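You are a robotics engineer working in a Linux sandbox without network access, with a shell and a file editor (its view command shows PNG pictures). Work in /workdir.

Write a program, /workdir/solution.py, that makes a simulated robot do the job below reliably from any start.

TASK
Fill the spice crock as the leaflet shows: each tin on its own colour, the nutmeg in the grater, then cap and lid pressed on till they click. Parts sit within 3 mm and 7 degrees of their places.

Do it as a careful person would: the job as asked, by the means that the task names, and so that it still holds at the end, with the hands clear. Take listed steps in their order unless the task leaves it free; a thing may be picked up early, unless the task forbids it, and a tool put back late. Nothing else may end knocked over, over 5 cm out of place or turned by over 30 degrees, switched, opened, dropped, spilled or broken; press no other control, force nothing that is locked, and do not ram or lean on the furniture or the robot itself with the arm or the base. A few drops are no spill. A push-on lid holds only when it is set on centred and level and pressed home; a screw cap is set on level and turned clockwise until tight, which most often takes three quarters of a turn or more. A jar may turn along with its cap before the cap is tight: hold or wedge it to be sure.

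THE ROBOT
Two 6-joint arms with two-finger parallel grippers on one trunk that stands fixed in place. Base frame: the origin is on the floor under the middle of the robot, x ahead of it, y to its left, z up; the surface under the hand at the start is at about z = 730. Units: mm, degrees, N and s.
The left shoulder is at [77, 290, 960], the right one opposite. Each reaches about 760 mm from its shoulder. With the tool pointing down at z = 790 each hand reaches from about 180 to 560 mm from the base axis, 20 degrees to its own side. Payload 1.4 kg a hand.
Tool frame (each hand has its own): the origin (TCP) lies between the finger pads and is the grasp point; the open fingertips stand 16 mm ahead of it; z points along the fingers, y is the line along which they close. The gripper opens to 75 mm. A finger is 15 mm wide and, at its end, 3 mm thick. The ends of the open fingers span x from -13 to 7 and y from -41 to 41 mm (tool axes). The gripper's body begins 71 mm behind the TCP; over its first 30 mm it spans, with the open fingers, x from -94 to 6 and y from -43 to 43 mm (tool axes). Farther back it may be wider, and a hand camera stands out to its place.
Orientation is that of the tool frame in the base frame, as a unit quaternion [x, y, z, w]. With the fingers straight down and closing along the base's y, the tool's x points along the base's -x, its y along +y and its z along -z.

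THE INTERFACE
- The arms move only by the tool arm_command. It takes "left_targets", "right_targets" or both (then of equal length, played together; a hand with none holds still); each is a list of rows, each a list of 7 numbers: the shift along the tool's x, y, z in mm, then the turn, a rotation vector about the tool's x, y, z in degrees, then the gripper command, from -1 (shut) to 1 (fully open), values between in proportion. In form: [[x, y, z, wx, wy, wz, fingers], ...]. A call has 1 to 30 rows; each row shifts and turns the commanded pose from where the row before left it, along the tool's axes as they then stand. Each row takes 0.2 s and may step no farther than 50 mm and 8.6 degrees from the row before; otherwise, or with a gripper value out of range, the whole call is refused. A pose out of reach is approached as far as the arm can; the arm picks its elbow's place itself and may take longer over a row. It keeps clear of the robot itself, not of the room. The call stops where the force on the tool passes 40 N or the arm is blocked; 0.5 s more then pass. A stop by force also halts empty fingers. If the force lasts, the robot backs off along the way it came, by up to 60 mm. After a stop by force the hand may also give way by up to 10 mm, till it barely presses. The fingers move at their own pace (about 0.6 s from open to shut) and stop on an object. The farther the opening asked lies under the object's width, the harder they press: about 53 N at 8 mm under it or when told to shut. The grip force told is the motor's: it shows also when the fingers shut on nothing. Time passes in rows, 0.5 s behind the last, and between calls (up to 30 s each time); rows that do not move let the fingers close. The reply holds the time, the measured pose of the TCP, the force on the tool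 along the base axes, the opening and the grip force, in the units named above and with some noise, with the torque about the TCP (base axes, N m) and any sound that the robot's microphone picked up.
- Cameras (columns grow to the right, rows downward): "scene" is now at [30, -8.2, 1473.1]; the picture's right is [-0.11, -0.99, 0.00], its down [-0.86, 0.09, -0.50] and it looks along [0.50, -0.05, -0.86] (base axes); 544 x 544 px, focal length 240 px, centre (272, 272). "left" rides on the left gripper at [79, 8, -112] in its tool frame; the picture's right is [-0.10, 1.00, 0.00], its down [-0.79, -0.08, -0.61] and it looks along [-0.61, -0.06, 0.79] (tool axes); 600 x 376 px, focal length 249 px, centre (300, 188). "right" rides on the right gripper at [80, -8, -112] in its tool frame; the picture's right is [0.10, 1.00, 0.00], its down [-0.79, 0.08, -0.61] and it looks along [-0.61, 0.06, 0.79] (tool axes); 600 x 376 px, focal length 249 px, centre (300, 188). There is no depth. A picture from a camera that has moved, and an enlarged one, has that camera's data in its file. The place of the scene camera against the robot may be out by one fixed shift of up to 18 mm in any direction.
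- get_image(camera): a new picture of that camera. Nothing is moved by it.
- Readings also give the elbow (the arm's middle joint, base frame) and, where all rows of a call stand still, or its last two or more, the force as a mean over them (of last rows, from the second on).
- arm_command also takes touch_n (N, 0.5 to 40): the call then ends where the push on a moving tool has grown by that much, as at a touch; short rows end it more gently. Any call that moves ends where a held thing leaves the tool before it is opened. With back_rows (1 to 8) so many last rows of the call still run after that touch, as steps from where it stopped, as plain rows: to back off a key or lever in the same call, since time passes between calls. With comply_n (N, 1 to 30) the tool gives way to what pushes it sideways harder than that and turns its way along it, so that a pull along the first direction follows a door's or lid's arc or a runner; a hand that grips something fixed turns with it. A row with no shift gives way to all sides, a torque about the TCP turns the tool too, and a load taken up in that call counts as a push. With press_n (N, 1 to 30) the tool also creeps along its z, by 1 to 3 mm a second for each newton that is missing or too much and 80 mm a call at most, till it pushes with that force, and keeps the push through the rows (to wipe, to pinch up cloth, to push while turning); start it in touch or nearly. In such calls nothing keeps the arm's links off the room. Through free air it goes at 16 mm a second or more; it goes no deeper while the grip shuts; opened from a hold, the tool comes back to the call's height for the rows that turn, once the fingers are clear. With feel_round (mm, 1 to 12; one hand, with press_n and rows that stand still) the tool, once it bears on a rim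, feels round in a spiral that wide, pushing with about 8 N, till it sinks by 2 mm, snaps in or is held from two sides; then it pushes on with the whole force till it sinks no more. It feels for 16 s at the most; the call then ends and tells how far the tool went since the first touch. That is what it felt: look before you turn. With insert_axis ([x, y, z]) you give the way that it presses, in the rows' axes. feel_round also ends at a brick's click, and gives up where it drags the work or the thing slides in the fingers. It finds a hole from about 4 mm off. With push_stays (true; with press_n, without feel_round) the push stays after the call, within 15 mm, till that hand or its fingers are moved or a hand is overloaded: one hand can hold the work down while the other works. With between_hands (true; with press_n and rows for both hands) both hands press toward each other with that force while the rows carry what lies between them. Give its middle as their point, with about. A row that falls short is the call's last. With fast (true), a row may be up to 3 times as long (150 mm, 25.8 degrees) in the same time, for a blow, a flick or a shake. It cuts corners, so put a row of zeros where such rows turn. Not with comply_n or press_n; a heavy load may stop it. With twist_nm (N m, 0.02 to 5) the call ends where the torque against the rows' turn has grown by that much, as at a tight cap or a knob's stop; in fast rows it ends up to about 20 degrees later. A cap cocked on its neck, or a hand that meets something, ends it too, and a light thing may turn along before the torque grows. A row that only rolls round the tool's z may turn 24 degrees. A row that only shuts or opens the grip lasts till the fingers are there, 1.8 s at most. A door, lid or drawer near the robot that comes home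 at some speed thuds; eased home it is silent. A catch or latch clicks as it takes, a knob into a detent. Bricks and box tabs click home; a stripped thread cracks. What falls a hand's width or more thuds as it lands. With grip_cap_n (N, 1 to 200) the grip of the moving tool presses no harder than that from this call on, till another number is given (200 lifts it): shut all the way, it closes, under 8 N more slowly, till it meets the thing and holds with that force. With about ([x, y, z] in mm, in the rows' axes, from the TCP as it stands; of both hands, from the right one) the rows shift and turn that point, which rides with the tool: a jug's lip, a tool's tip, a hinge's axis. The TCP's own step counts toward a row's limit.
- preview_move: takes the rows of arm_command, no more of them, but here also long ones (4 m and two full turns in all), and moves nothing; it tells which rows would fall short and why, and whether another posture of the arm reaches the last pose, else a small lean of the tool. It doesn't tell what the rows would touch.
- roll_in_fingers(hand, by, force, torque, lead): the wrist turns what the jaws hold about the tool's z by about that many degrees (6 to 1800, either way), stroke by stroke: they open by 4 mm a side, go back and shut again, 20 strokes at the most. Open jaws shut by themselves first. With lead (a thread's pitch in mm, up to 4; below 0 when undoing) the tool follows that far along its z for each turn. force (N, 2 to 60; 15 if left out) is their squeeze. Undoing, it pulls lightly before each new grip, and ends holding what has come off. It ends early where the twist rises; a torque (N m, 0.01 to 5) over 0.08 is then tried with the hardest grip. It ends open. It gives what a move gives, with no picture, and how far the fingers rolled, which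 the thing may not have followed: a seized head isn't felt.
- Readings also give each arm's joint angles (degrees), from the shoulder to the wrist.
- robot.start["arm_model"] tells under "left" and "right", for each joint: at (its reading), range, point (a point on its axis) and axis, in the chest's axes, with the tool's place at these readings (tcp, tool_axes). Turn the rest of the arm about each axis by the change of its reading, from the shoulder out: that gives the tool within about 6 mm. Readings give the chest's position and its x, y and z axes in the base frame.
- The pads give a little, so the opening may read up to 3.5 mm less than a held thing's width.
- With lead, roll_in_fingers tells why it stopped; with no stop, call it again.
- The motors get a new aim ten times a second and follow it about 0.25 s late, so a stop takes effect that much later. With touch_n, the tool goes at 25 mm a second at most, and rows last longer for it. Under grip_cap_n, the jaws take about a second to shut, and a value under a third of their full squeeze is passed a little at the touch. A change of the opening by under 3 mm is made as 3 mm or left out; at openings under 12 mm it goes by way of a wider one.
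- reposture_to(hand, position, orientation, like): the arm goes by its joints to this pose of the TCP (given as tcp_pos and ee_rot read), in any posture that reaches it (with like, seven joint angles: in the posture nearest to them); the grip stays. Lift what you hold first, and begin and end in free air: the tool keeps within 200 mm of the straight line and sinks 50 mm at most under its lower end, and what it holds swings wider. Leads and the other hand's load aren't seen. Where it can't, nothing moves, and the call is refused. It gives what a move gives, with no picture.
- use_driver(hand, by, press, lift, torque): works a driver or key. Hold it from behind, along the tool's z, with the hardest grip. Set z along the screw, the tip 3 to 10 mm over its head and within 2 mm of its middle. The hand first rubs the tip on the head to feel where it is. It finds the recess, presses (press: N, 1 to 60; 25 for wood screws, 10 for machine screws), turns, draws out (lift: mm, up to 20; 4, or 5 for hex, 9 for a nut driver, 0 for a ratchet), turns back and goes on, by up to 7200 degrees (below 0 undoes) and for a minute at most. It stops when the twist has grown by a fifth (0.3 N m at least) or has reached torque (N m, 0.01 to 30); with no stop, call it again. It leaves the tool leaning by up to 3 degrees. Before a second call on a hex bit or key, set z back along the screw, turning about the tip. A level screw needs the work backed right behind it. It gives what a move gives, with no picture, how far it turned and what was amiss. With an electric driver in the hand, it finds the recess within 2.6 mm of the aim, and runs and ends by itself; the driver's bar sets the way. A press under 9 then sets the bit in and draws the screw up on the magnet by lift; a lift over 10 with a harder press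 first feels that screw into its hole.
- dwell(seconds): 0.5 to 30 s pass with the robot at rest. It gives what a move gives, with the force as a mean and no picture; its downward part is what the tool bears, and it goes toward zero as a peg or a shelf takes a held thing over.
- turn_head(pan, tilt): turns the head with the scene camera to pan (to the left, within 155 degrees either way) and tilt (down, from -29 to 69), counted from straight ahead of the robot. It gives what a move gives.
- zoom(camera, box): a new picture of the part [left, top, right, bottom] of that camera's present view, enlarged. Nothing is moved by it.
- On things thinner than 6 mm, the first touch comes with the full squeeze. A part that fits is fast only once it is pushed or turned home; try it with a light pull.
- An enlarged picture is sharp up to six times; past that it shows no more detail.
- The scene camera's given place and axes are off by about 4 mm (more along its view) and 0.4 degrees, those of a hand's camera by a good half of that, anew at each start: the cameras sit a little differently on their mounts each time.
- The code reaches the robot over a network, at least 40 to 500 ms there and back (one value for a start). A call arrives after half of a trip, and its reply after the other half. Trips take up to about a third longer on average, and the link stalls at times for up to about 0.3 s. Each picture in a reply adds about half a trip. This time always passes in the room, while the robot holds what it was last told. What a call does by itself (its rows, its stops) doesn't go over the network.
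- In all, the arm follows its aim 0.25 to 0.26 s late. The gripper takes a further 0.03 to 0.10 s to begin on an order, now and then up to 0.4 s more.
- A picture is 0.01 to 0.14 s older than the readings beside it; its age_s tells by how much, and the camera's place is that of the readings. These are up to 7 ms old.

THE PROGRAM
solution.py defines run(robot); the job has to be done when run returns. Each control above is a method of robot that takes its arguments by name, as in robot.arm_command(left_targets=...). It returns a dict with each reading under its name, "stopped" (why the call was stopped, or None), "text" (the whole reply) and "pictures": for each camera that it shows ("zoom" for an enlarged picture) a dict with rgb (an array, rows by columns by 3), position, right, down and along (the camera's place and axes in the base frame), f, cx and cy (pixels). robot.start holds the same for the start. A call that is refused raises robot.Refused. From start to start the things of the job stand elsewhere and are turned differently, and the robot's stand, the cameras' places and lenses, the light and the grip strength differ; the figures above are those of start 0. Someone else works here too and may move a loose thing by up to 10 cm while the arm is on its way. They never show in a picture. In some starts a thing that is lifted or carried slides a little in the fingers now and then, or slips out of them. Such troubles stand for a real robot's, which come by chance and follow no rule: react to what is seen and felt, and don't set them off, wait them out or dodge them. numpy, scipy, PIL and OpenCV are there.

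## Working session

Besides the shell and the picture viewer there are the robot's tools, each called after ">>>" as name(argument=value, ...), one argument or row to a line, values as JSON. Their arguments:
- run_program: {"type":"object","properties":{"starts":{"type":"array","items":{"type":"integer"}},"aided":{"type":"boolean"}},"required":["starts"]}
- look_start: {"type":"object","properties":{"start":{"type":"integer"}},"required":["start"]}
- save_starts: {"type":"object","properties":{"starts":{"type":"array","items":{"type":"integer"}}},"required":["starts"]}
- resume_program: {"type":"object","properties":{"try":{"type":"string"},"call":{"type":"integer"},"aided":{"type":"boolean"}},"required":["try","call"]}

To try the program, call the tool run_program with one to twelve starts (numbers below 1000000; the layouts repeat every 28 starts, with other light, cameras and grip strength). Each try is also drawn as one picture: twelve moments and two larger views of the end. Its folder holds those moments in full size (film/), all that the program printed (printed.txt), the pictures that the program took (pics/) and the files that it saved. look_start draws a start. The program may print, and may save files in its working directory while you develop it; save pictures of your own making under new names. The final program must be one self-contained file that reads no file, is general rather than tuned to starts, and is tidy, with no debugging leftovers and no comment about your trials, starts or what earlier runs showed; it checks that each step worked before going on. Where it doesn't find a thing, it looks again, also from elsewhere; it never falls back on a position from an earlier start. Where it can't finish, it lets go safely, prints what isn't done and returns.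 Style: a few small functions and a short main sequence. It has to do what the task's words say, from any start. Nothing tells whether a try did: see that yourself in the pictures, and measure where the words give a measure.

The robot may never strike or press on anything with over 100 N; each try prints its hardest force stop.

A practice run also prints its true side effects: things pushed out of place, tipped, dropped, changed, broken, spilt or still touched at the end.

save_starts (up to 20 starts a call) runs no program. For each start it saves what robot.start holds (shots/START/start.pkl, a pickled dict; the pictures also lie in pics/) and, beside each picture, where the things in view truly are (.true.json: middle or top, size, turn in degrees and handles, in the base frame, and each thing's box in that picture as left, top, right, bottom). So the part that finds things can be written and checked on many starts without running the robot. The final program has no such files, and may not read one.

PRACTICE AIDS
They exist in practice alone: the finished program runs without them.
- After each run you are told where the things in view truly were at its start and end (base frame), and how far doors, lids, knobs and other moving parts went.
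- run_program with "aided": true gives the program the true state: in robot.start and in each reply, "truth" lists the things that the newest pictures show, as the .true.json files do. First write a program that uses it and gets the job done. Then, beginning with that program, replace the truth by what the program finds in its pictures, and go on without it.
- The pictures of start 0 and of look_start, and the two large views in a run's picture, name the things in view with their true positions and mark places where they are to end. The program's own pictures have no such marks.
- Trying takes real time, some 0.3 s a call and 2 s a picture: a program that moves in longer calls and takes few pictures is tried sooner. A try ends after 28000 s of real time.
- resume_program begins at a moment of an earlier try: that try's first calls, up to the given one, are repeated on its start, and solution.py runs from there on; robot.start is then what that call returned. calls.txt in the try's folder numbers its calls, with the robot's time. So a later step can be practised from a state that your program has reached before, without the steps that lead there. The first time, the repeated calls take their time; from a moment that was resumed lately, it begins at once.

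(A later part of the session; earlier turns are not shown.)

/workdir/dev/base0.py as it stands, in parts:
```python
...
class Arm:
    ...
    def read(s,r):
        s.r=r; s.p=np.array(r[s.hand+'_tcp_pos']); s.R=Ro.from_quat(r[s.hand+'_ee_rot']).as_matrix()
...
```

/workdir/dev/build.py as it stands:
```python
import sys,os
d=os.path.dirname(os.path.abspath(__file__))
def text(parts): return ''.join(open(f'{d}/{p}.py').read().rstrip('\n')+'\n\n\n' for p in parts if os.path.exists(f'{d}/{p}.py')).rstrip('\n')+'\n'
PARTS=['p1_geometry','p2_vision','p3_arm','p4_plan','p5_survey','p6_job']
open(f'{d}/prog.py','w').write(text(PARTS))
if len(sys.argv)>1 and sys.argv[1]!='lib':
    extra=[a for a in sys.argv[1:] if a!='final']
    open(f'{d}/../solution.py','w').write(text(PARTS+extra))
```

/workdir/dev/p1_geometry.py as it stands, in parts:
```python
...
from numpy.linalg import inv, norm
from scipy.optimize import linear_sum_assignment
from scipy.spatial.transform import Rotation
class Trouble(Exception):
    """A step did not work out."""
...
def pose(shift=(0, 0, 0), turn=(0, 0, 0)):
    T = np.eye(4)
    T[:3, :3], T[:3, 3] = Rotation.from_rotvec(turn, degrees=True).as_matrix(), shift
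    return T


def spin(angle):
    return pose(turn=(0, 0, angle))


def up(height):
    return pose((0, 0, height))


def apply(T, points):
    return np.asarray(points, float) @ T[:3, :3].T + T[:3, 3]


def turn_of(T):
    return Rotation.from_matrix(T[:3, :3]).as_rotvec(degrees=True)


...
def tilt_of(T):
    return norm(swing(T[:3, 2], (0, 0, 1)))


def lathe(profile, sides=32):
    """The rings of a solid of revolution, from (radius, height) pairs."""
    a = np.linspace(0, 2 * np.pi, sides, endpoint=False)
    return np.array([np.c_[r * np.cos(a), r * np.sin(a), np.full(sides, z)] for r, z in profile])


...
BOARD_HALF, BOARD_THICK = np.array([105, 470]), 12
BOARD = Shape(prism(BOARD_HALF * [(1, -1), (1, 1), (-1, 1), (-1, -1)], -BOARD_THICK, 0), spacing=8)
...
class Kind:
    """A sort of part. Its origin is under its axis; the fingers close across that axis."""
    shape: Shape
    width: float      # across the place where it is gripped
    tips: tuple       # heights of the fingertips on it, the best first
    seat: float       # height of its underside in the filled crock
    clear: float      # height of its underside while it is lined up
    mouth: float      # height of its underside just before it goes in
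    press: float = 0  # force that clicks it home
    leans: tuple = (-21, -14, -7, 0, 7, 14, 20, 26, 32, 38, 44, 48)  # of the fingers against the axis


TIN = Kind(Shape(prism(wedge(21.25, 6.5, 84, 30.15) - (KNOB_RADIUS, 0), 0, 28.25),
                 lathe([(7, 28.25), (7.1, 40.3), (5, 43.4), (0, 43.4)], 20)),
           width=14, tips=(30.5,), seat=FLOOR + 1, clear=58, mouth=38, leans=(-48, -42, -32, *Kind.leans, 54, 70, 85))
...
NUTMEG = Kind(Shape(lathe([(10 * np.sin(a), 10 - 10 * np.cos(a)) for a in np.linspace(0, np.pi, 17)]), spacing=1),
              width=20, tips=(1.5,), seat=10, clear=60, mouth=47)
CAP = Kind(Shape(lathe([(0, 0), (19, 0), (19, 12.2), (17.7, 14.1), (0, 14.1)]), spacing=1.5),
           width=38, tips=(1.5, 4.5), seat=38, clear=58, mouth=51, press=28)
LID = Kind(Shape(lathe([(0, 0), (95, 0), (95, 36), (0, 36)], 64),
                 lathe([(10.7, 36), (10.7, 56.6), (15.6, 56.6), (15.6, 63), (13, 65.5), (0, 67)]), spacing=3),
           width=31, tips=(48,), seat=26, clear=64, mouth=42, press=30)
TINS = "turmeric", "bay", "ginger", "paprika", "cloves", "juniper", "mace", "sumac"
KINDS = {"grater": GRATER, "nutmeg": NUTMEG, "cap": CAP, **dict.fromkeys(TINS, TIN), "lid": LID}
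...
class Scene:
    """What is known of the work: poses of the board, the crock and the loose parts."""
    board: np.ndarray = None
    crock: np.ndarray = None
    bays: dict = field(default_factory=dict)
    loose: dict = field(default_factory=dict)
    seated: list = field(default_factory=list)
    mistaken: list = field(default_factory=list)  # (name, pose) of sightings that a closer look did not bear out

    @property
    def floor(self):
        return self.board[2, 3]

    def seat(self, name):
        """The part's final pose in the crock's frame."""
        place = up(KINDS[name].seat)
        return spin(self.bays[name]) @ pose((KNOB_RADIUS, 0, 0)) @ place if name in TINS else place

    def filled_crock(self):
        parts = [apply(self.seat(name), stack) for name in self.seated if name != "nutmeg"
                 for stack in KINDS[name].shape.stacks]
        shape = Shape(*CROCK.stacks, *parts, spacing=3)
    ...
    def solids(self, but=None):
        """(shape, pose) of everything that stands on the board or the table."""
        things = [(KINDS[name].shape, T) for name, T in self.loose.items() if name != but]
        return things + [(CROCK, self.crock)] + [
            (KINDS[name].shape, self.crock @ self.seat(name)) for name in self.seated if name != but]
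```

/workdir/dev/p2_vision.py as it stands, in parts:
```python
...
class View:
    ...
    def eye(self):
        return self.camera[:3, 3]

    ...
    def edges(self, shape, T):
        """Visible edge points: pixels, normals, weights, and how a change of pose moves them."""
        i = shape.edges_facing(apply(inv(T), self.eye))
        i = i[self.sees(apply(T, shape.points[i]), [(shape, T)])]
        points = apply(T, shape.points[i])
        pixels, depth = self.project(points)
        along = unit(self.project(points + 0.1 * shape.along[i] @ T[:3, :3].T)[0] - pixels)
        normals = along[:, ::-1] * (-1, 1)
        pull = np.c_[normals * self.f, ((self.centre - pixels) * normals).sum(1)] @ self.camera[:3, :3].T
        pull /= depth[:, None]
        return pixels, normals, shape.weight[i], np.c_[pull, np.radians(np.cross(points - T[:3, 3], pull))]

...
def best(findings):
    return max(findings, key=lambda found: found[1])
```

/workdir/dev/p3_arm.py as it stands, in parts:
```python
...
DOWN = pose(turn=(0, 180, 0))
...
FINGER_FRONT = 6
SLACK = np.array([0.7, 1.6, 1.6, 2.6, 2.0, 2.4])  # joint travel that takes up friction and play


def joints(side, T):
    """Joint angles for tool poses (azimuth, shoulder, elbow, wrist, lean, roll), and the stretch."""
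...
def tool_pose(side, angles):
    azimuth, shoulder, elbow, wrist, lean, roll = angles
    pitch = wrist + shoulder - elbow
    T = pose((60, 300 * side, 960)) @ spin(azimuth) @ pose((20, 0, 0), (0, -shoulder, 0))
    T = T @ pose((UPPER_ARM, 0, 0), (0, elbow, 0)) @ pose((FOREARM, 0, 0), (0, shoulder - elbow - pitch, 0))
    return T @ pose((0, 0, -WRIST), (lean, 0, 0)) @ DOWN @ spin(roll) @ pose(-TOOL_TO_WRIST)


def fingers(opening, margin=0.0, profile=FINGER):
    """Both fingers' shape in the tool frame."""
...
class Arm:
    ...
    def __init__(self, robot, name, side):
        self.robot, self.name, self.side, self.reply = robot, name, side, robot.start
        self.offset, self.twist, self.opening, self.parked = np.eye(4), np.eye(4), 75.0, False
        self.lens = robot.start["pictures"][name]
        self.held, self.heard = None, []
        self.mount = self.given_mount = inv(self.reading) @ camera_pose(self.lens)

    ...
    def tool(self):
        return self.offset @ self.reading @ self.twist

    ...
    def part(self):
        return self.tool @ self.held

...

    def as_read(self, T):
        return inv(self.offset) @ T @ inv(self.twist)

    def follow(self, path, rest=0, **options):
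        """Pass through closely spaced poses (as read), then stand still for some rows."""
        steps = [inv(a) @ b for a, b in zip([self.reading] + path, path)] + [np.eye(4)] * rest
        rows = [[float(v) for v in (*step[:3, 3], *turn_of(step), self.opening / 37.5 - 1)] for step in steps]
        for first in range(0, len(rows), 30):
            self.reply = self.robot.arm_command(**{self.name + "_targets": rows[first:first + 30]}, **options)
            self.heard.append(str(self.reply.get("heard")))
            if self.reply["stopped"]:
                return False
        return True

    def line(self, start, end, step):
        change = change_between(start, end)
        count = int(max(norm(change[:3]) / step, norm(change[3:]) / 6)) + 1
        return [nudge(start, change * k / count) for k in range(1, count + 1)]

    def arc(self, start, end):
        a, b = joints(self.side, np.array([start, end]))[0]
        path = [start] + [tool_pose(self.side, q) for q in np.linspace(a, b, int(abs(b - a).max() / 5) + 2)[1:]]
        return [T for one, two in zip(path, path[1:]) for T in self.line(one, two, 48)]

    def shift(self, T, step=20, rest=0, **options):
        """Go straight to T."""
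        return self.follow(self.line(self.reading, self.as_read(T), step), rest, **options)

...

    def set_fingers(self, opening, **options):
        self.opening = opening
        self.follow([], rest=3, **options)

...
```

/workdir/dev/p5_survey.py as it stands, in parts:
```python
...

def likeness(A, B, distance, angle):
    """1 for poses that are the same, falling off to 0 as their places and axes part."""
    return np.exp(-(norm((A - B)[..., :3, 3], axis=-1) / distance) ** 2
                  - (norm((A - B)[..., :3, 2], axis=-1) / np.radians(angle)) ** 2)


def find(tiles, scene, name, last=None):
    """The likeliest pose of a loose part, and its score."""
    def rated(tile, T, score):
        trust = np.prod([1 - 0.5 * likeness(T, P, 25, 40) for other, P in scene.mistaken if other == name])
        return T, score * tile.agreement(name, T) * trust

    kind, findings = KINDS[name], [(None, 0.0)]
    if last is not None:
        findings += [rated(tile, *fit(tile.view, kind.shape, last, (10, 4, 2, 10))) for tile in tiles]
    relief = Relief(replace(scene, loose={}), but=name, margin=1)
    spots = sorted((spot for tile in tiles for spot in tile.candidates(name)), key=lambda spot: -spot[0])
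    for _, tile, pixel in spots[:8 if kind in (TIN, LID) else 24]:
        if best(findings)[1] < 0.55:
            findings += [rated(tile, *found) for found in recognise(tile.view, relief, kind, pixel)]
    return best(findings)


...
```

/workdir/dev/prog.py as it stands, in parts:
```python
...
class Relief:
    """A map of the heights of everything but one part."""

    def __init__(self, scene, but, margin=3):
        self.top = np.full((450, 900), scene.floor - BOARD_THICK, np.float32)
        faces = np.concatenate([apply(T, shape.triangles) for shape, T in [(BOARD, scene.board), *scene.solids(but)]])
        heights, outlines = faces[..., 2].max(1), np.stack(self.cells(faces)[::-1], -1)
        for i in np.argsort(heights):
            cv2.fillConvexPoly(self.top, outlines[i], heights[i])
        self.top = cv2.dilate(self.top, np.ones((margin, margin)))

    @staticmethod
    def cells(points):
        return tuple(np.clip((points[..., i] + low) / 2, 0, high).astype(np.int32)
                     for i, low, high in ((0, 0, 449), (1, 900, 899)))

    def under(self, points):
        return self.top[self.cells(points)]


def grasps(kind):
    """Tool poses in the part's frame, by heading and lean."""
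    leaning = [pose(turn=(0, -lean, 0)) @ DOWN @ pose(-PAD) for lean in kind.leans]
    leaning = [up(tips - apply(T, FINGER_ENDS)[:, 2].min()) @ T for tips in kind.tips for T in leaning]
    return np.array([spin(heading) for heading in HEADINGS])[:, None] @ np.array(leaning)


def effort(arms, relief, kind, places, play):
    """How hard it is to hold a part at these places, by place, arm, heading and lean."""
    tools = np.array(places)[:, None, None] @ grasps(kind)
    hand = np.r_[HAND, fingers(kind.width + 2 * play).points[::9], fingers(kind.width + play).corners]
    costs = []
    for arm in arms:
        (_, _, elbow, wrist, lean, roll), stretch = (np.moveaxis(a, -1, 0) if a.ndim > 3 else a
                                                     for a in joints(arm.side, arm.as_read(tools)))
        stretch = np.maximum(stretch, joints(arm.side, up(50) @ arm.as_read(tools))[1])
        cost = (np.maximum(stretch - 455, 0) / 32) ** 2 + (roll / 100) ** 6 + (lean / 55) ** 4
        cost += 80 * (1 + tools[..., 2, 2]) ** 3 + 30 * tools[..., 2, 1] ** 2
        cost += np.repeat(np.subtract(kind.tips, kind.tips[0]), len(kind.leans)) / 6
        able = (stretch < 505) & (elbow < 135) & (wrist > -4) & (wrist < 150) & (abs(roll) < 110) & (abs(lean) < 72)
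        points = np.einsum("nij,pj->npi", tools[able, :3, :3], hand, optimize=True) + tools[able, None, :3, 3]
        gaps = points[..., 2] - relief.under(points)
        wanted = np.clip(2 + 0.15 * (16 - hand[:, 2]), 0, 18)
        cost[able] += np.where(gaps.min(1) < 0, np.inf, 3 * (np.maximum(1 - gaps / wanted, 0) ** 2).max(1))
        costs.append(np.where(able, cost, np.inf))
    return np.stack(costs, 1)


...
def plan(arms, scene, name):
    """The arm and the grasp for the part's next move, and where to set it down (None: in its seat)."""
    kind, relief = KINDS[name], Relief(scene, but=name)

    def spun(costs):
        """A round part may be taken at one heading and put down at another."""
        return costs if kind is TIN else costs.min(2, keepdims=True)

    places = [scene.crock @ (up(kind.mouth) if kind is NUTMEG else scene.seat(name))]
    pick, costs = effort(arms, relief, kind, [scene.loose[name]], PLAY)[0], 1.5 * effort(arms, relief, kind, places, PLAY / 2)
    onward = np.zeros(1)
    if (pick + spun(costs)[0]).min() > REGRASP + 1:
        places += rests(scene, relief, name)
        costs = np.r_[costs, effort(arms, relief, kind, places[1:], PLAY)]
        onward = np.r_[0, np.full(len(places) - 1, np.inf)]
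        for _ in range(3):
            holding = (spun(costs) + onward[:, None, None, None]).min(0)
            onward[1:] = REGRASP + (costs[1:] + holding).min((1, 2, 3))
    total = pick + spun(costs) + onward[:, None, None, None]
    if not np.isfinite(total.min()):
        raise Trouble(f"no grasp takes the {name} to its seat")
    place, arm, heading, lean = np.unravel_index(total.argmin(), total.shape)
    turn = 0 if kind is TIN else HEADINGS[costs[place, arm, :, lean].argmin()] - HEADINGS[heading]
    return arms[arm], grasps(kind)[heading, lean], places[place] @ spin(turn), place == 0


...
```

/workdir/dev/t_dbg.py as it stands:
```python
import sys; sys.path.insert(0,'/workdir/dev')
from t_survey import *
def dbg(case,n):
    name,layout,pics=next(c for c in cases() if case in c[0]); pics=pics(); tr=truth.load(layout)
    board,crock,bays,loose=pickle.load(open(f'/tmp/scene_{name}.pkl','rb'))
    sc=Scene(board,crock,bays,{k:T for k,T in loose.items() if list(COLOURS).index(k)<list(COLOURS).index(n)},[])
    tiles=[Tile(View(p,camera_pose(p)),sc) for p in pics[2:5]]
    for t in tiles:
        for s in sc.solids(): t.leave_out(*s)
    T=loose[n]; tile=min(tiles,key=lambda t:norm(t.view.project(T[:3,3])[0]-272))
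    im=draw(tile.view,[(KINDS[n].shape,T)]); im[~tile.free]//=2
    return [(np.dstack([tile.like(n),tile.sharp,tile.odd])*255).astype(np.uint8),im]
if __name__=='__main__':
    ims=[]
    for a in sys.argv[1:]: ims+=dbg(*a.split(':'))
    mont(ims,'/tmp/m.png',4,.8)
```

View /tmp/m.png

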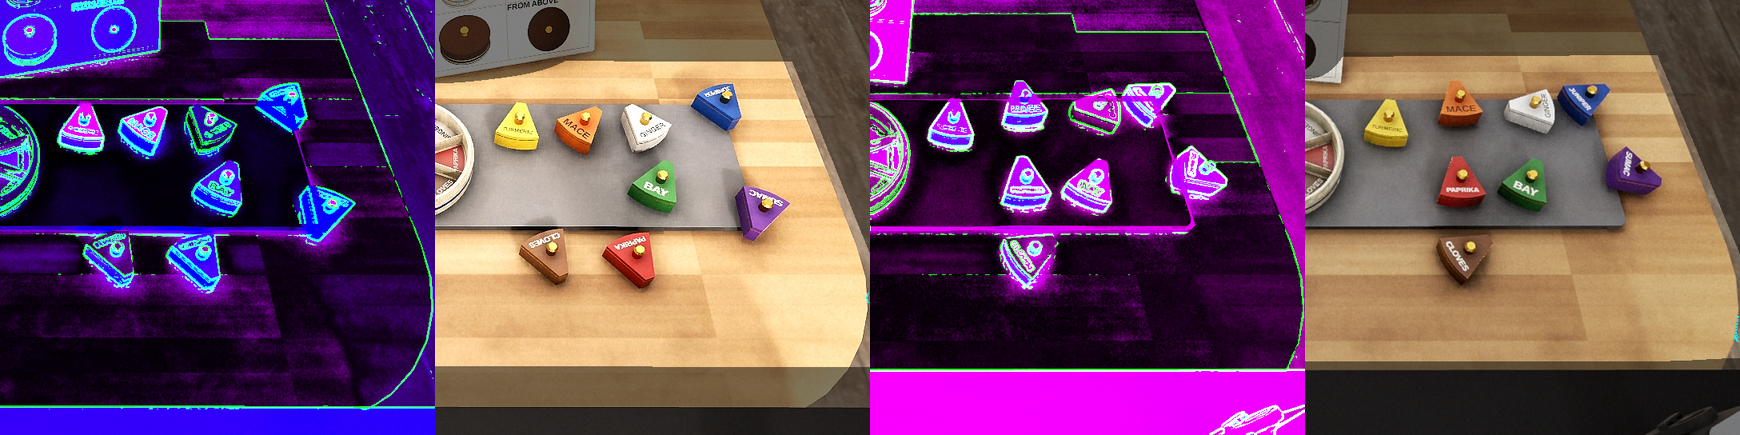

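```bash
cd /workdir; sed -i 's/        for s in sc.solids(): t.leave_out(\*s)/        t.leave_out(sc.solids())/' dev/t_dbg.py; sed -i 's/return \[(np.dstack.*$/return [draw(tile.view,[(KINDS[n].shape,T)],3,200)]/' dev/t_dbg.py; python3 dev/t_dbg.py 017_start32:cap 013_start2:nutmeg 017_start33:juniper 017_start34:grater
```

```text
(no output)
```

View /tmp/m.png

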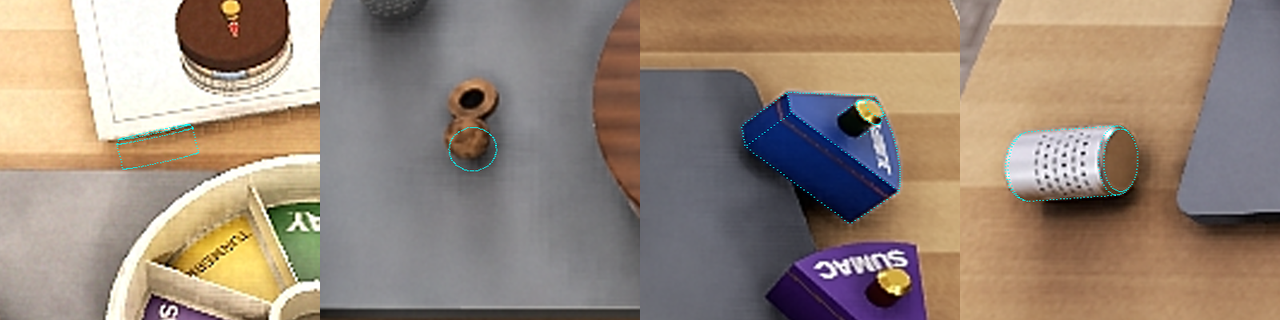

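```bash
cd /workdir; python3 - <<'E'
p='dev/p2_vision.py'; s=open(p).read()
s=s.replace('''        return pixels, normals, shape.weight[i], np.c_[pull''','''        _, cell, crowd = np.unique(pixels // 3 @ (1, 1000), return_inverse=True, return_counts=True)
        return pixels, normals, shape.weight[i] / crowd[cell], np.c_[pull''')
open(p,'w').write(s)

p='dev/p3_arm.py'; s=open(p).read()
s=s.replace('''SLACK = np.array([0.7, 1.6, 1.6, 2.6, 2.0, 2.4])  # joint travel that takes up friction and play
''','''SLACK = np.array([0.7, 1.6, 1.6, 2.6, 2.0, 2.4])  # joint travel that takes up friction and play
STIFFNESS = np.array([400, 400, 300, 25, 16, 20])  # N m per radian
''')
s=s.replace('''        self.held, self.heard = None, []
''','''        self.held, self.heard, self.goal, self.shunned = None, [], self.tool, []
''')
s=s.replace('''    def as_read(self, T):''','''    @property
    def force(self):
        return np.array(self.reply.get(self.name + "_mean force", self.reply[self.name + "_force"]))

    def as_read(self, T):''')
a=s.index('    def shift(self, T'); b=s.index('    def set_fingers')
s=s[:a]+'''    def go(self, path, T, within):
        """Follow a path (as read) that should end near T."""
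        self.goal, self.parked = T, False
        if not self.follow(path, rest=1):
            raise Trouble(f"the {self.name} arm was stopped: {self.reply['stopped']}")
        if norm((self.tool - T)[:3, 3]) > within:
            raise Trouble(f"the {self.name} arm falls short")

    def shift(self, T, step):
        """Go straight to T; tells whether nothing stopped the hand."""
        return self.follow(self.line(self.reading, self.as_read(T), step), rest=1)

    def reach(self, T):
        """Go straight to T, and make up for what friction leaves undone."""
        self.shift(up(6) @ T, step=8)
        for _ in range(3):
            self.go(self.line(self.reading, self.as_read(T), 4), T, within=12)
            if norm((self.tool - T)[:3, 3]) < 1.8:
                break

    def travel(self, T, height):
        """Go to T by way of the given height."""
        start, end = self.reading, self.as_read(T)
        high = [up(max(height - self.offset[2, 3] - P[2, 3], 0)) @ P for P in (start, end)]
        high = [tool_pose(self.side, joints(self.side, P)[0]) for P in high]
        self.go(self.line(start, high[0], 25) + self.arc(*high) + self.line(high[1], end, 25), T, within=40)

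    def approach(self, T):
        """Come down to T with all joints moving as they will on the way further down."""
        end = self.as_read(T)
        here, below = joints(self.side, np.array([end, up(-25) @ end]))[0]
        start = tool_pose(self.side, here - SLACK * np.where(below - here > -0.15, 1, -1))
        start = up(max(end[2, 3] + 6 - start[2, 3], 0)) @ start
        self.go(self.line(self.reading, start, 20) + self.line(start, end, 6), T, within=20)

    def press(self, force, rows, **options):
        """Creep straight down till the hand bears with this force."""
        down = [float(-v) for v in self.tool[2, :3]]
        return self.follow([], rest=rows, press_n=force, insert_axis=down, **options)

    def bend(self, change):
        """Change the joints' aims by these angles."""
        end = tool_pose(self.side, joints(self.side, self.reading)[0] + change)
        return self.follow(self.line(self.reading, end, 4), rest=3)

    def press_home(self):
        """Bear down ever harder, with no push to the side, till a click is heard; then let up."""
        start, bent = self.tool, np.zeros(6)
        for force in (8, 14, 20, 25, 29, 33, 34):
            if "snap" in self.heard or norm((self.tool - start)[:2, 3]) > 8:
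                break
            angles = joints(self.side, self.reading)[0]
            levers = [(tool_pose(self.side, angles + 0.1 * joint) - self.reading)[:3, 3] for joint in np.eye(6)]
            torques = np.array(levers) / np.radians(100) @ np.clip((0, 0, force) - self.force, -7, 7)
            bent -= np.degrees(torques / STIFFNESS)
            if not self.bend(-np.degrees(torques / STIFFNESS)):
                return
        self.bend(-bent)

'''+s[b:]
s=s.replace('''self.heard.append(str(self.reply.get("heard")))''','''self.heard += self.reply.get("heard", "").split(", ")''')
s=s.replace('''        self.held, self.heard, self.goal, self.shunned = None, [], self.tool, []
        self.mount''','''        self.held, self.heard, self.goal, self.shunned = None, [], self.tool, []
        self.mount''')
open(p,'w').write(s)
E
cat > dev/p4_plan.py <<'E'
# ---------------------------------------------------------------- choosing grasps and ways

HEADINGS = np.arange(0, 360, 11.25)
PAD, FINGER_ENDS = np.array([-1.5, 0, 10]), [(6.5, 0, 16), (-6.5, 0, 16)]
PLAY = 10  # between each open finger and the part
REGRASP = 4.0  # the effort that it takes to set a part down and pick it up again
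HAND = np.array([(x, y, z) for x in range(-94, 7, 20) for y in (-43, -15, 15, 43) for z in (-71, -101)]
                + [(x, y, z) for x, z in ((105, -102), (68, -128), (120, -122), (60, -150)) for y in (-32, -10, 10, 32)])
TRUNK_FRONT, TRUNK_TOP = 185, 900


class Relief:
    """A map of the heights of everything but one part."""

    def __init__(self, scene, but, margin=3):
        self.top = np.full((450, 900), scene.floor - BOARD_THICK, np.float32)
        self.top[:TRUNK_FRONT // 2] = TRUNK_TOP
        faces = np.concatenate([apply(T, shape.triangles) for shape, T in [(BOARD, scene.board), *scene.solids(but)]])
        heights, outlines = faces[..., 2].max(1), np.stack(self.cells(faces)[::-1], -1)
        for i in np.argsort(heights):
            cv2.fillConvexPoly(self.top, outlines[i], heights[i])
        self.top = cv2.dilate(self.top, np.ones((margin, margin)))

    @staticmethod
    def cells(points):
        return tuple(np.clip((points[..., i] + low) / 2, 0, high).astype(np.int32)
                     for i, low, high in ((0, 0, 449), (1, 900, 899)))

    def under(self, points):
        return self.top[self.cells(points)]

    def gaps(self, tools, points):
        """How high these points of the tool are over what is under them, at each of these poses."""
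        spots = np.einsum("nij,pj->npi", tools[:, :3, :3], points, optimize=True) + tools[:, None, :3, 3]
        return spots[..., 2] - self.under(spots)


def grasps(kind):
    """Tool poses in the part's frame, by heading and lean."""
    leaning = [pose(turn=(0, -lean, 0)) @ DOWN @ pose(-PAD) for lean in kind.leans]
    leaning = [up(tips - apply(T, FINGER_ENDS)[:, 2].min()) @ T for tips in kind.tips for T in leaning]
    return np.array([spin(heading) for heading in HEADINGS])[:, None] @ np.array(leaning)


def strain(arm, tools):
    """How near the arm comes to its limits at these tool poses; infinite beyond them."""
    angles, stretch = joints(arm.side, arm.as_read(tools))
    azimuth, _, elbow, wrist, lean, roll = np.moveaxis(angles, -1, 0)
    stretch = np.maximum(stretch, joints(arm.side, up(50) @ arm.as_read(tools))[1])
    cost = (np.maximum(stretch - 455, 0) / 32) ** 2 + (roll / 100) ** 6 + (lean / 55) ** 4
    able = (stretch < 508) & (elbow < 135) & (wrist > -4) & (wrist < 150) & (abs(roll) < 110) & (abs(lean) < 72)
    return np.where(able & (azimuth * arm.side > -68), cost, np.inf)


def effort(arms, relief, kind, places, play):
    """How hard it is to hold a part at these places, by place, arm, heading and lean."""
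    tools = np.array(places)[:, None, None] @ grasps(kind)
    hand = np.r_[HAND, fingers(kind.width + 2 * play).points[::9], fingers(kind.width + play).corners]
    wanted, costs = np.clip(2 + 0.15 * (16 - hand[:, 2]), 0, 18), []
    for arm in arms:
        cost = strain(arm, tools) + 80 * (1 + tools[..., 2, 2]) ** 3 + 30 * tools[..., 2, 1] ** 2
        cost += np.repeat(np.subtract(kind.tips, kind.tips[0]), len(kind.leans)) / 6
        cost += 3 * sum(likeness(tools, T, 50, 25) for T in arm.shunned)
        able = np.isfinite(cost)
        gaps = relief.gaps(tools[able], hand)
        cost[able] += np.where(gaps.min(1) < 0, np.inf, 3 * (np.maximum(1 - gaps / wanted, 0) ** 2).max(1))
        costs.append(cost)
    return np.stack(costs, 1)


def rests(scene, relief, name):
    """Free places to set the part down, as pairs: its pose when let go, and at rest."""
    kind, T = KINDS[name], scene.loose[name]
    turns = [spin(a) for a in HEADINGS[::2]]
    attitudes = [(turn, turn) for turn in (turns if kind is TIN else turns[:1])]
    if tilt_of(T) > 60:
        lying = pose(turn=turn_of(T))
        lying = pose(-apply(lying, kind.shape.corners).mean(0) * (1, 1, 0)) @ lying
        attitudes += [(turn @ lying,) * 2 for turn in turns]
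    elif tilt_of(T) > 10 and kind is CAP:
        attitudes += [(turn @ pose(turn=(0, 20, 0)), turn) for turn in turns]
    attitudes = [[up(-apply(P, kind.shape.corners)[:, 2].min()) @ P for P in pair] for pair in attitudes]
    room = norm(kind.shape.corners[:, :2], axis=1).max() + 10
    disc = lathe([(r, 0) for r in np.linspace(0, room, 6)]).reshape(-1, 3)
    spots = apply(scene.board, [(x, y, 0 if abs(x) < BOARD_HALF[0] else -BOARD_THICK)
                                for x in (-165, -50, 40) for y in range(-420, 421, 60)])
    return [pose(spot) @ np.array(pair) for spot in spots for pair in attitudes
            if abs(relief.under(spot + disc) - spot[2]).max() < 2]


def plan(arms, scene, name):
    """The arm and the grasp for the part's next move, and where to set it down (None: in its seat)."""
    kind, relief = KINDS[name], Relief(scene, but=name)

    def spun(costs):
        """A round part may be taken at one heading and put down at another."""
        return costs if kind is TIN else costs.min(2, keepdims=True)

    seat = scene.crock @ (up(kind.mouth) if kind is NUTMEG else scene.seat(name))
    places, onward = np.array([[seat, seat]]), np.zeros(1)
    pick, puts = effort(arms, relief, kind, [scene.loose[name]], PLAY)[0], 1.5 * effort(arms, relief, kind, [seat], PLAY / 2)
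    if (pick + spun(puts)[0]).min() > REGRASP + 1 and (free := rests(scene, relief, name)):
        places, onward = np.r_[places, free], np.r_[0, np.full(len(free), np.inf)]
        picks = effort(arms, relief, kind, places[1:, 1], PLAY)
        puts = np.r_[puts, effort(arms, relief, kind, places[1:, 0], PLAY) if kind is CAP else picks]
        for _ in range(3):
            holding = (spun(puts) + onward[:, None, None, None]).min(0)
            onward[1:] = REGRASP + (picks + holding).min((1, 2, 3))
    total = pick + spun(puts) + onward[:, None, None, None]
    if not np.isfinite(total.min()):
        raise Trouble(f"no grasp takes the {name} to its seat")
    place, arm, heading, lean = np.unravel_index(total.argmin(), total.shape)
    turn = 0 if kind is TIN else HEADINGS[puts[place, arm, :, lean].argmin()] - HEADINGS[heading]
    return arms[arm], grasps(kind)[heading, lean], places[place] @ spin(turn), place == 0


def low_way(arm, scene, name, end):
    """Tool poses that carry the held part to the end, round or just over what is in the way."""
    relief, share = Relief(scene, but=name, margin=15), np.linspace(0, 1, 41)
    points = np.r_[HAND, fingers(arm.width).corners, apply(arm.held, KINDS[name].shape.points[::3])]
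    angles = np.linspace(*joints(arm.side, arm.as_read(np.array([arm.tool, end])))[0], len(share))
    direct = np.array([arm.offset @ tool_pose(arm.side, q) @ arm.twist for q in angles])
    ways = []
    for bulge in (0, 50, 100, 150, 200):
        way = direct.copy()
        way[:, 0, 3] -= bulge * np.sin(np.pi * share) ** 0.7
        way[:, 2, 3] = maximum_filter1d(way[:, 2, 3] + 18 - relief.gaps(way, points).min(1), 7)
        if not bulge or np.isfinite(strain(arm, way[5:-5])).all():
            ways.append((way, -way[:, 2, 3].mean() - 0.06 * bulge))
    return list(best(ways)[0])
E
python3 - <<'E'
p='/workdir/dev/p1_geometry.py'; s=open(p).read()
s=s.replace("from scipy.optimize","from scipy.ndimage import maximum_filter1d\nfrom scipy.optimize")
s=s.replace('''def lathe(profile''','''def likeness(A, B, distance, angle):
    """1 for poses that are the same, falling off to 0 as their places and their z axes part."""
    apart = norm((A - B)[..., :3, 2:], axis=-2) / (np.radians(angle), distance)
    return np.exp(-(apart ** 2).sum(-1))


def lathe(profile''')
s=s.replace("width=38, tips=(1.5, 4.5), seat=38, clear=58, mouth=51, press=28)","width=38, tips=(1.5, 4.5), seat=38, clear=58, mouth=51, clicks=True, leans=(*Kind.leans, 54, 60, 66))")
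s=s.replace("mouth=42, press=30)","mouth=42, clicks=True)").replace("    press: float = 0  # force that clicks it home\n","    clicks: bool = False\n")
open(p,'w').write(s)
p='/workdir/dev/p5_survey.py'; s=open(p).read()
a=s.index('def likeness'); b=s.index('def find(tiles')
s=s[:a]+s[b:]
open(p,'w').write(s)
E
python3 dev/build.py lib; export OMP_NUM_THREADS=1 OPENBLAS_NUM_THREADS=1; python3 dev/t_survey.py 017 013
```

```text
017_start31 L3 13s  [] 
017_start32 L4 30s  [] gin0.49 cap0.41
017_start33 L5 28s  [] jun0.39 gra0.46
017_start34 L6 27s  [] gra0.46
017_start35 L7 17s  [] 
017_start36 L8 31s  ['(ginger [ 521. -454.])'] nut0.49
017_start37 L9 23s  ['(nutmeg [564. 357.])'] 
017_start38 L10 18s  [] 
017_start39 L11 32s  [] clo0.49
017_start40 L12 29s  [] gra0.48
017_start41 L13 21s  [] 
017_start43 L15 38s  ['grater [-2.5 -0.2  1. ] dt7/0 dy0', 'cloves [202.1 -10.4  15.8] dt-90/90 dy0'] clo0.34
013_start0 L0 18s  [] 
013_start1 L1 15s  ['(nutmeg [632. 398.])'] 
013_start14 L14 20s  [] bay0.50 jun0.41
013_start2 L2 26s  [] jun0.44 cap0.47 nut0.31
```

```bash
cd /workdir; ls dev; wc -l dev/p*.py; cat dev/p1_geometry.py
```

```text
__pycache__
an3.py
an4.py
base0.py
bench.py
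build.py
cal_crock.py
cal_crock2.py
cal_rest.py
cal_tin.py
collect1.py
collect2.py
collect3.py
collect4.py
crockfit.pkl
debug.py
exp1.py
exp2.py
kin.py
mont.py
p1_geometry.py
p2_vision.py
p3_arm.py
p4_plan.py
p5_survey.py
p6_job.py
prog.py
replay.py
show.py
t_dbg.py
t_fingers.py
t_survey.py
t_survey0.py
truth.py
vis0.py
   200 dev/p1_geometry.py
   179 dev/p2_vision.py
   175 dev/p3_arm.py
   130 dev/p4_plan.py
   209 dev/p5_survey.py
   212 dev/p6_job.py
  1111 dev/prog.py
  2216 total
"""Fill the spice crock: grater, nutmeg, cap, eight tins, lid.

Parts are found by fitting edge models to the pictures. The head camera gives rough places; the
hand's own camera guides each grasp and each insertion. A part that cannot go to its seat in one
grasp is set down and taken again. Poses are 4 x 4 matrices; units are mm and degrees.
"""
from contextlib import suppress
from dataclasses import dataclass, field, replace

import cv2
import numpy as np
from numpy.linalg import inv, norm
from scipy.ndimage import maximum_filter1d
from scipy.optimize import linear_sum_assignment
from scipy.spatial.transform import Rotation


class Trouble(Exception):
    """A step did not work out."""


# ---------------------------------------------------------------- geometry

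def unit(v):
    return v / np.maximum(norm(v, axis=-1, keepdims=True), 1e-9)


def pose(shift=(0, 0, 0), turn=(0, 0, 0)):
    T = np.eye(4)
    T[:3, :3], T[:3, 3] = Rotation.from_rotvec(turn, degrees=True).as_matrix(), shift
    return T


def spin(angle):
    return pose(turn=(0, 0, angle))


def up(height):
    return pose((0, 0, height))


def apply(T, points):
    return np.asarray(points, float) @ T[:3, :3].T + T[:3, 3]


def turn_of(T):
    return Rotation.from_matrix(T[:3, :3]).as_rotvec(degrees=True)


def nudge(T, change):
    """T shifted by change[:3] and turned by change[3:] about its own origin, in outer axes."""
    return pose(T[:3, 3] + change[:3], change[3:]) @ pose(-T[:3, 3]) @ T


def change_between(A, B):
    return np.r_[B[:3, 3] - A[:3, 3], turn_of(B @ inv(A))]


def swing(a, b):
    """The smallest turn that takes direction a to direction b."""
    axis = np.cross(a, b)
    return unit(axis) * np.degrees(np.arctan2(norm(axis), np.dot(a, b)))


def tilt_of(T):
    return norm(swing(T[:3, 2], (0, 0, 1)))


def likeness(A, B, distance, angle):
    """1 for poses that are the same, falling off to 0 as their places and their z axes part."""
    apart = norm((A - B)[..., :3, 2:], axis=-2) / (np.radians(angle), distance)
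    return np.exp(-(apart ** 2).sum(-1))


def lathe(profile, sides=32):
    """The rings of a solid of revolution, from (radius, height) pairs."""
    a = np.linspace(0, 2 * np.pi, sides, endpoint=False)
    return np.array([np.c_[r * np.cos(a), r * np.sin(a), np.full(sides, z)] for r, z in profile])


def prism(corners, bottom, top):
    middle = np.tile(np.mean(corners, 0), (len(corners), 1))
    levels = (middle, bottom), (corners, bottom), (corners, top), (middle, top)
    return np.array([np.c_[xy, np.full(len(xy), z)] for xy, z in levels])


def wedge(nose, nose_half, radius, half):
    a = np.linspace(-1, 1, 7) * np.arcsin(half / radius)
    return np.r_[[(nose, -nose_half)], radius * np.c_[np.cos(a), np.sin(a)], [(nose, nose_half)]]


class Shape:
    """A surface spanned over stacks of rings, with points strung along its edges."""

    def __init__(self, *stacks, spacing=2.0):
        self.stacks, triangles, edges = stacks, [], []
        for rings in stacks:
            a, d = rings[:-1], rings[1:]
            b, c = np.roll(a, -1, 1), np.roll(d, -1, 1)
            n = unit(np.cross(c - a, d - b))
            triangles += [np.stack(t, -2).reshape(-1, 3, 3) for t in ((a, b, c), (a, c, d))]
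            both_ways = (a, d, n, np.roll(n, 1, 1)), (a[1:], b[1:], n[1:], n[:-1])
            edges += [np.stack(e, -2).reshape(-1, 4, 3) for e in both_ways]
        self.triangles, self.corners = np.concatenate(triangles), np.concatenate([s.reshape(-1, 3) for s in stacks])
        start, end, n1, n2 = np.concatenate(edges).transpose(1, 0, 2)
        length = norm(end - start, axis=1) / spacing
        count = np.ceil(length - 0.05).astype(int)
        i = np.repeat(np.arange(len(count)), count)
        share = (np.arange(len(i)) - (np.cumsum(count) - count)[i] + 0.5) / count[i]
        self.points, self.along = start[i] + (end - start)[i] * share[:, None], unit(end - start)[i]
        self.normals, self.weight = np.stack([n1[i], n2[i]]), length[i] / count[i]
        self.sharp = (n1 * n2).sum(1)[i] < 0.9

    def edges_facing(self, eye):
        one, other = ((eye - self.points) * self.normals).sum(2) > 0
        return np.flatnonzero((one != other) | (one & self.sharp))


# ---------------------------------------------------------------- the things

FLOOR, KNOB_RADIUS = 6.1, 55.5
BOARD_HALF, BOARD_THICK = np.array([105, 470]), 12
BOARD = Shape(prism(BOARD_HALF * [(1, -1), (1, 1), (-1, 1), (-1, -1)], -BOARD_THICK, 0), spacing=8)
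DIVIDER = np.array([[(x, y, z) for y, z in ((1.4, 20), (0, 25.4), (-1.4, 20))] for x in (20.5, 85.2)])
CROCK = Shape(
    lathe([(0, 0), (93.9, 0), (93.9, 12), (94, 12), (94, 17.6), (93.9, 17.6), (93.9, 25.6),
           (89.8, 32.2), (85.2, 32.1), (85.2, FLOOR)], 64),
    lathe([(20.7, FLOOR), (20.7, 25.4), (16.3, 25.1), (16.3, FLOOR)]),
    *[apply(spin(a + 22.5), DIVIDER) for a in range(0, 360, 45)],
    *[apply(spin(a), prism(wedge(30, 7.1, 82.1, 26.8), FLOOR, FLOOR + 0.1)[1:]) for a in range(0, 360, 45)],
    spacing=3)
CROCK_SCREENS = np.concatenate([
    apply(spin(a + 22.5), [[(20, 0, FLOOR), (85, 0, FLOOR), (85, 0, 24)], [(20, 0, FLOOR), (85, 0, 24), (20, 0, 24)]])[:, ::way]
    for a in range(0, 360, 45) for way in (1, -1)])
CROCK.triangles = np.r_[CROCK.triangles, CROCK_SCREENS]


@dataclass(frozen=True, eq=False)
class Kind:
    """A sort of part. Its origin is under its axis; the fingers close across that axis."""
    shape: Shape
    width: float      # across the place where it is gripped
    tips: tuple       # heights of the fingertips on it, the best first
    seat: float       # height of its underside in the filled crock
    clear: float      # height of its underside while it is lined up
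    mouth: float      # height of its underside just before it goes in
    clicks: bool = False
    leans: tuple = (-21, -14, -7, 0, 7, 14, 20, 26, 32, 38, 44, 48)  # of the fingers against the axis


TIN = Kind(Shape(prism(wedge(21.25, 6.5, 84, 30.15) - (KNOB_RADIUS, 0), 0, 28.25),
                 lathe([(7, 28.25), (7.1, 40.3), (5, 43.4), (0, 43.4)], 20)),
           width=14, tips=(30.5,), seat=FLOOR + 1, clear=58, mouth=38, leans=(-48, -42, -32, *Kind.leans, 54, 70, 85))
GRATER = Kind(Shape(lathe([(0, 0), (14, 0), (15.5, 1.5), (15.5, 39.6), (14.6, 41.3), (12.4, 41.3), (12.4, 15)]),
                    spacing=1.5),
              width=31, tips=(25,), seat=FLOOR + 0.5, clear=42, mouth=30, leans=(-130, -115, -90, -65, *TIN.leans, 115, 130))
NUTMEG = Kind(Shape(lathe([(10 * np.sin(a), 10 - 10 * np.cos(a)) for a in np.linspace(0, np.pi, 17)]), spacing=1),
              width=20, tips=(1.5,), seat=10, clear=60, mouth=47)
CAP = Kind(Shape(lathe([(0, 0), (19, 0), (19, 12.2), (17.7, 14.1), (0, 14.1)]), spacing=1.5),
           width=38, tips=(1.5, 4.5), seat=38, clear=58, mouth=51, clicks=True, leans=(*Kind.leans, 54, 60, 66))
LID = Kind(Shape(lathe([(0, 0), (95, 0), (95, 36), (0, 36)], 64),
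                 lathe([(10.7, 36), (10.7, 56.6), (15.6, 56.6), (15.6, 63), (13, 65.5), (0, 67)]), spacing=3),
           width=31, tips=(48,), seat=26, clear=64, mouth=42, clicks=True)
TINS = "turmeric", "bay", "ginger", "paprika", "cloves", "juniper", "mace", "sumac"
KINDS = {"grater": GRATER, "nutmeg": NUTMEG, "cap": CAP, **dict.fromkeys(TINS, TIN), "lid": LID}


@dataclass
class Scene:
    """What is known of the work: poses of the board, the crock and the loose parts."""
    board: np.ndarray = None
    crock: np.ndarray = None
    bays: dict = field(default_factory=dict)
    loose: dict = field(default_factory=dict)
    seated: list = field(default_factory=list)
    mistaken: list = field(default_factory=list)  # (name, pose) of sightings that a closer look did not bear out

    @property
    def floor(self):
        return self.board[2, 3]

    def seat(self, name):
        """The part's final pose in the crock's frame."""
        place = up(KINDS[name].seat)
        return spin(self.bays[name]) @ pose((KNOB_RADIUS, 0, 0)) @ place if name in TINS else place

    def filled_crock(self):
        parts = [apply(self.seat(name), stack) for name in self.seated if name != "nutmeg"
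                 for stack in KINDS[name].shape.stacks]
        shape = Shape(*CROCK.stacks, *parts, spacing=3)
        shape.triangles = np.r_[shape.triangles, CROCK_SCREENS]
        return shape

    def solids(self, but=None):
        """(shape, pose) of everything that stands on the board or the table."""
        things = [(KINDS[name].shape, T) for name, T in self.loose.items() if name != but]
        return things + [(CROCK, self.crock)] + [
            (KINDS[name].shape, self.crock @ self.seat(name)) for name in self.seated if name != but]
```

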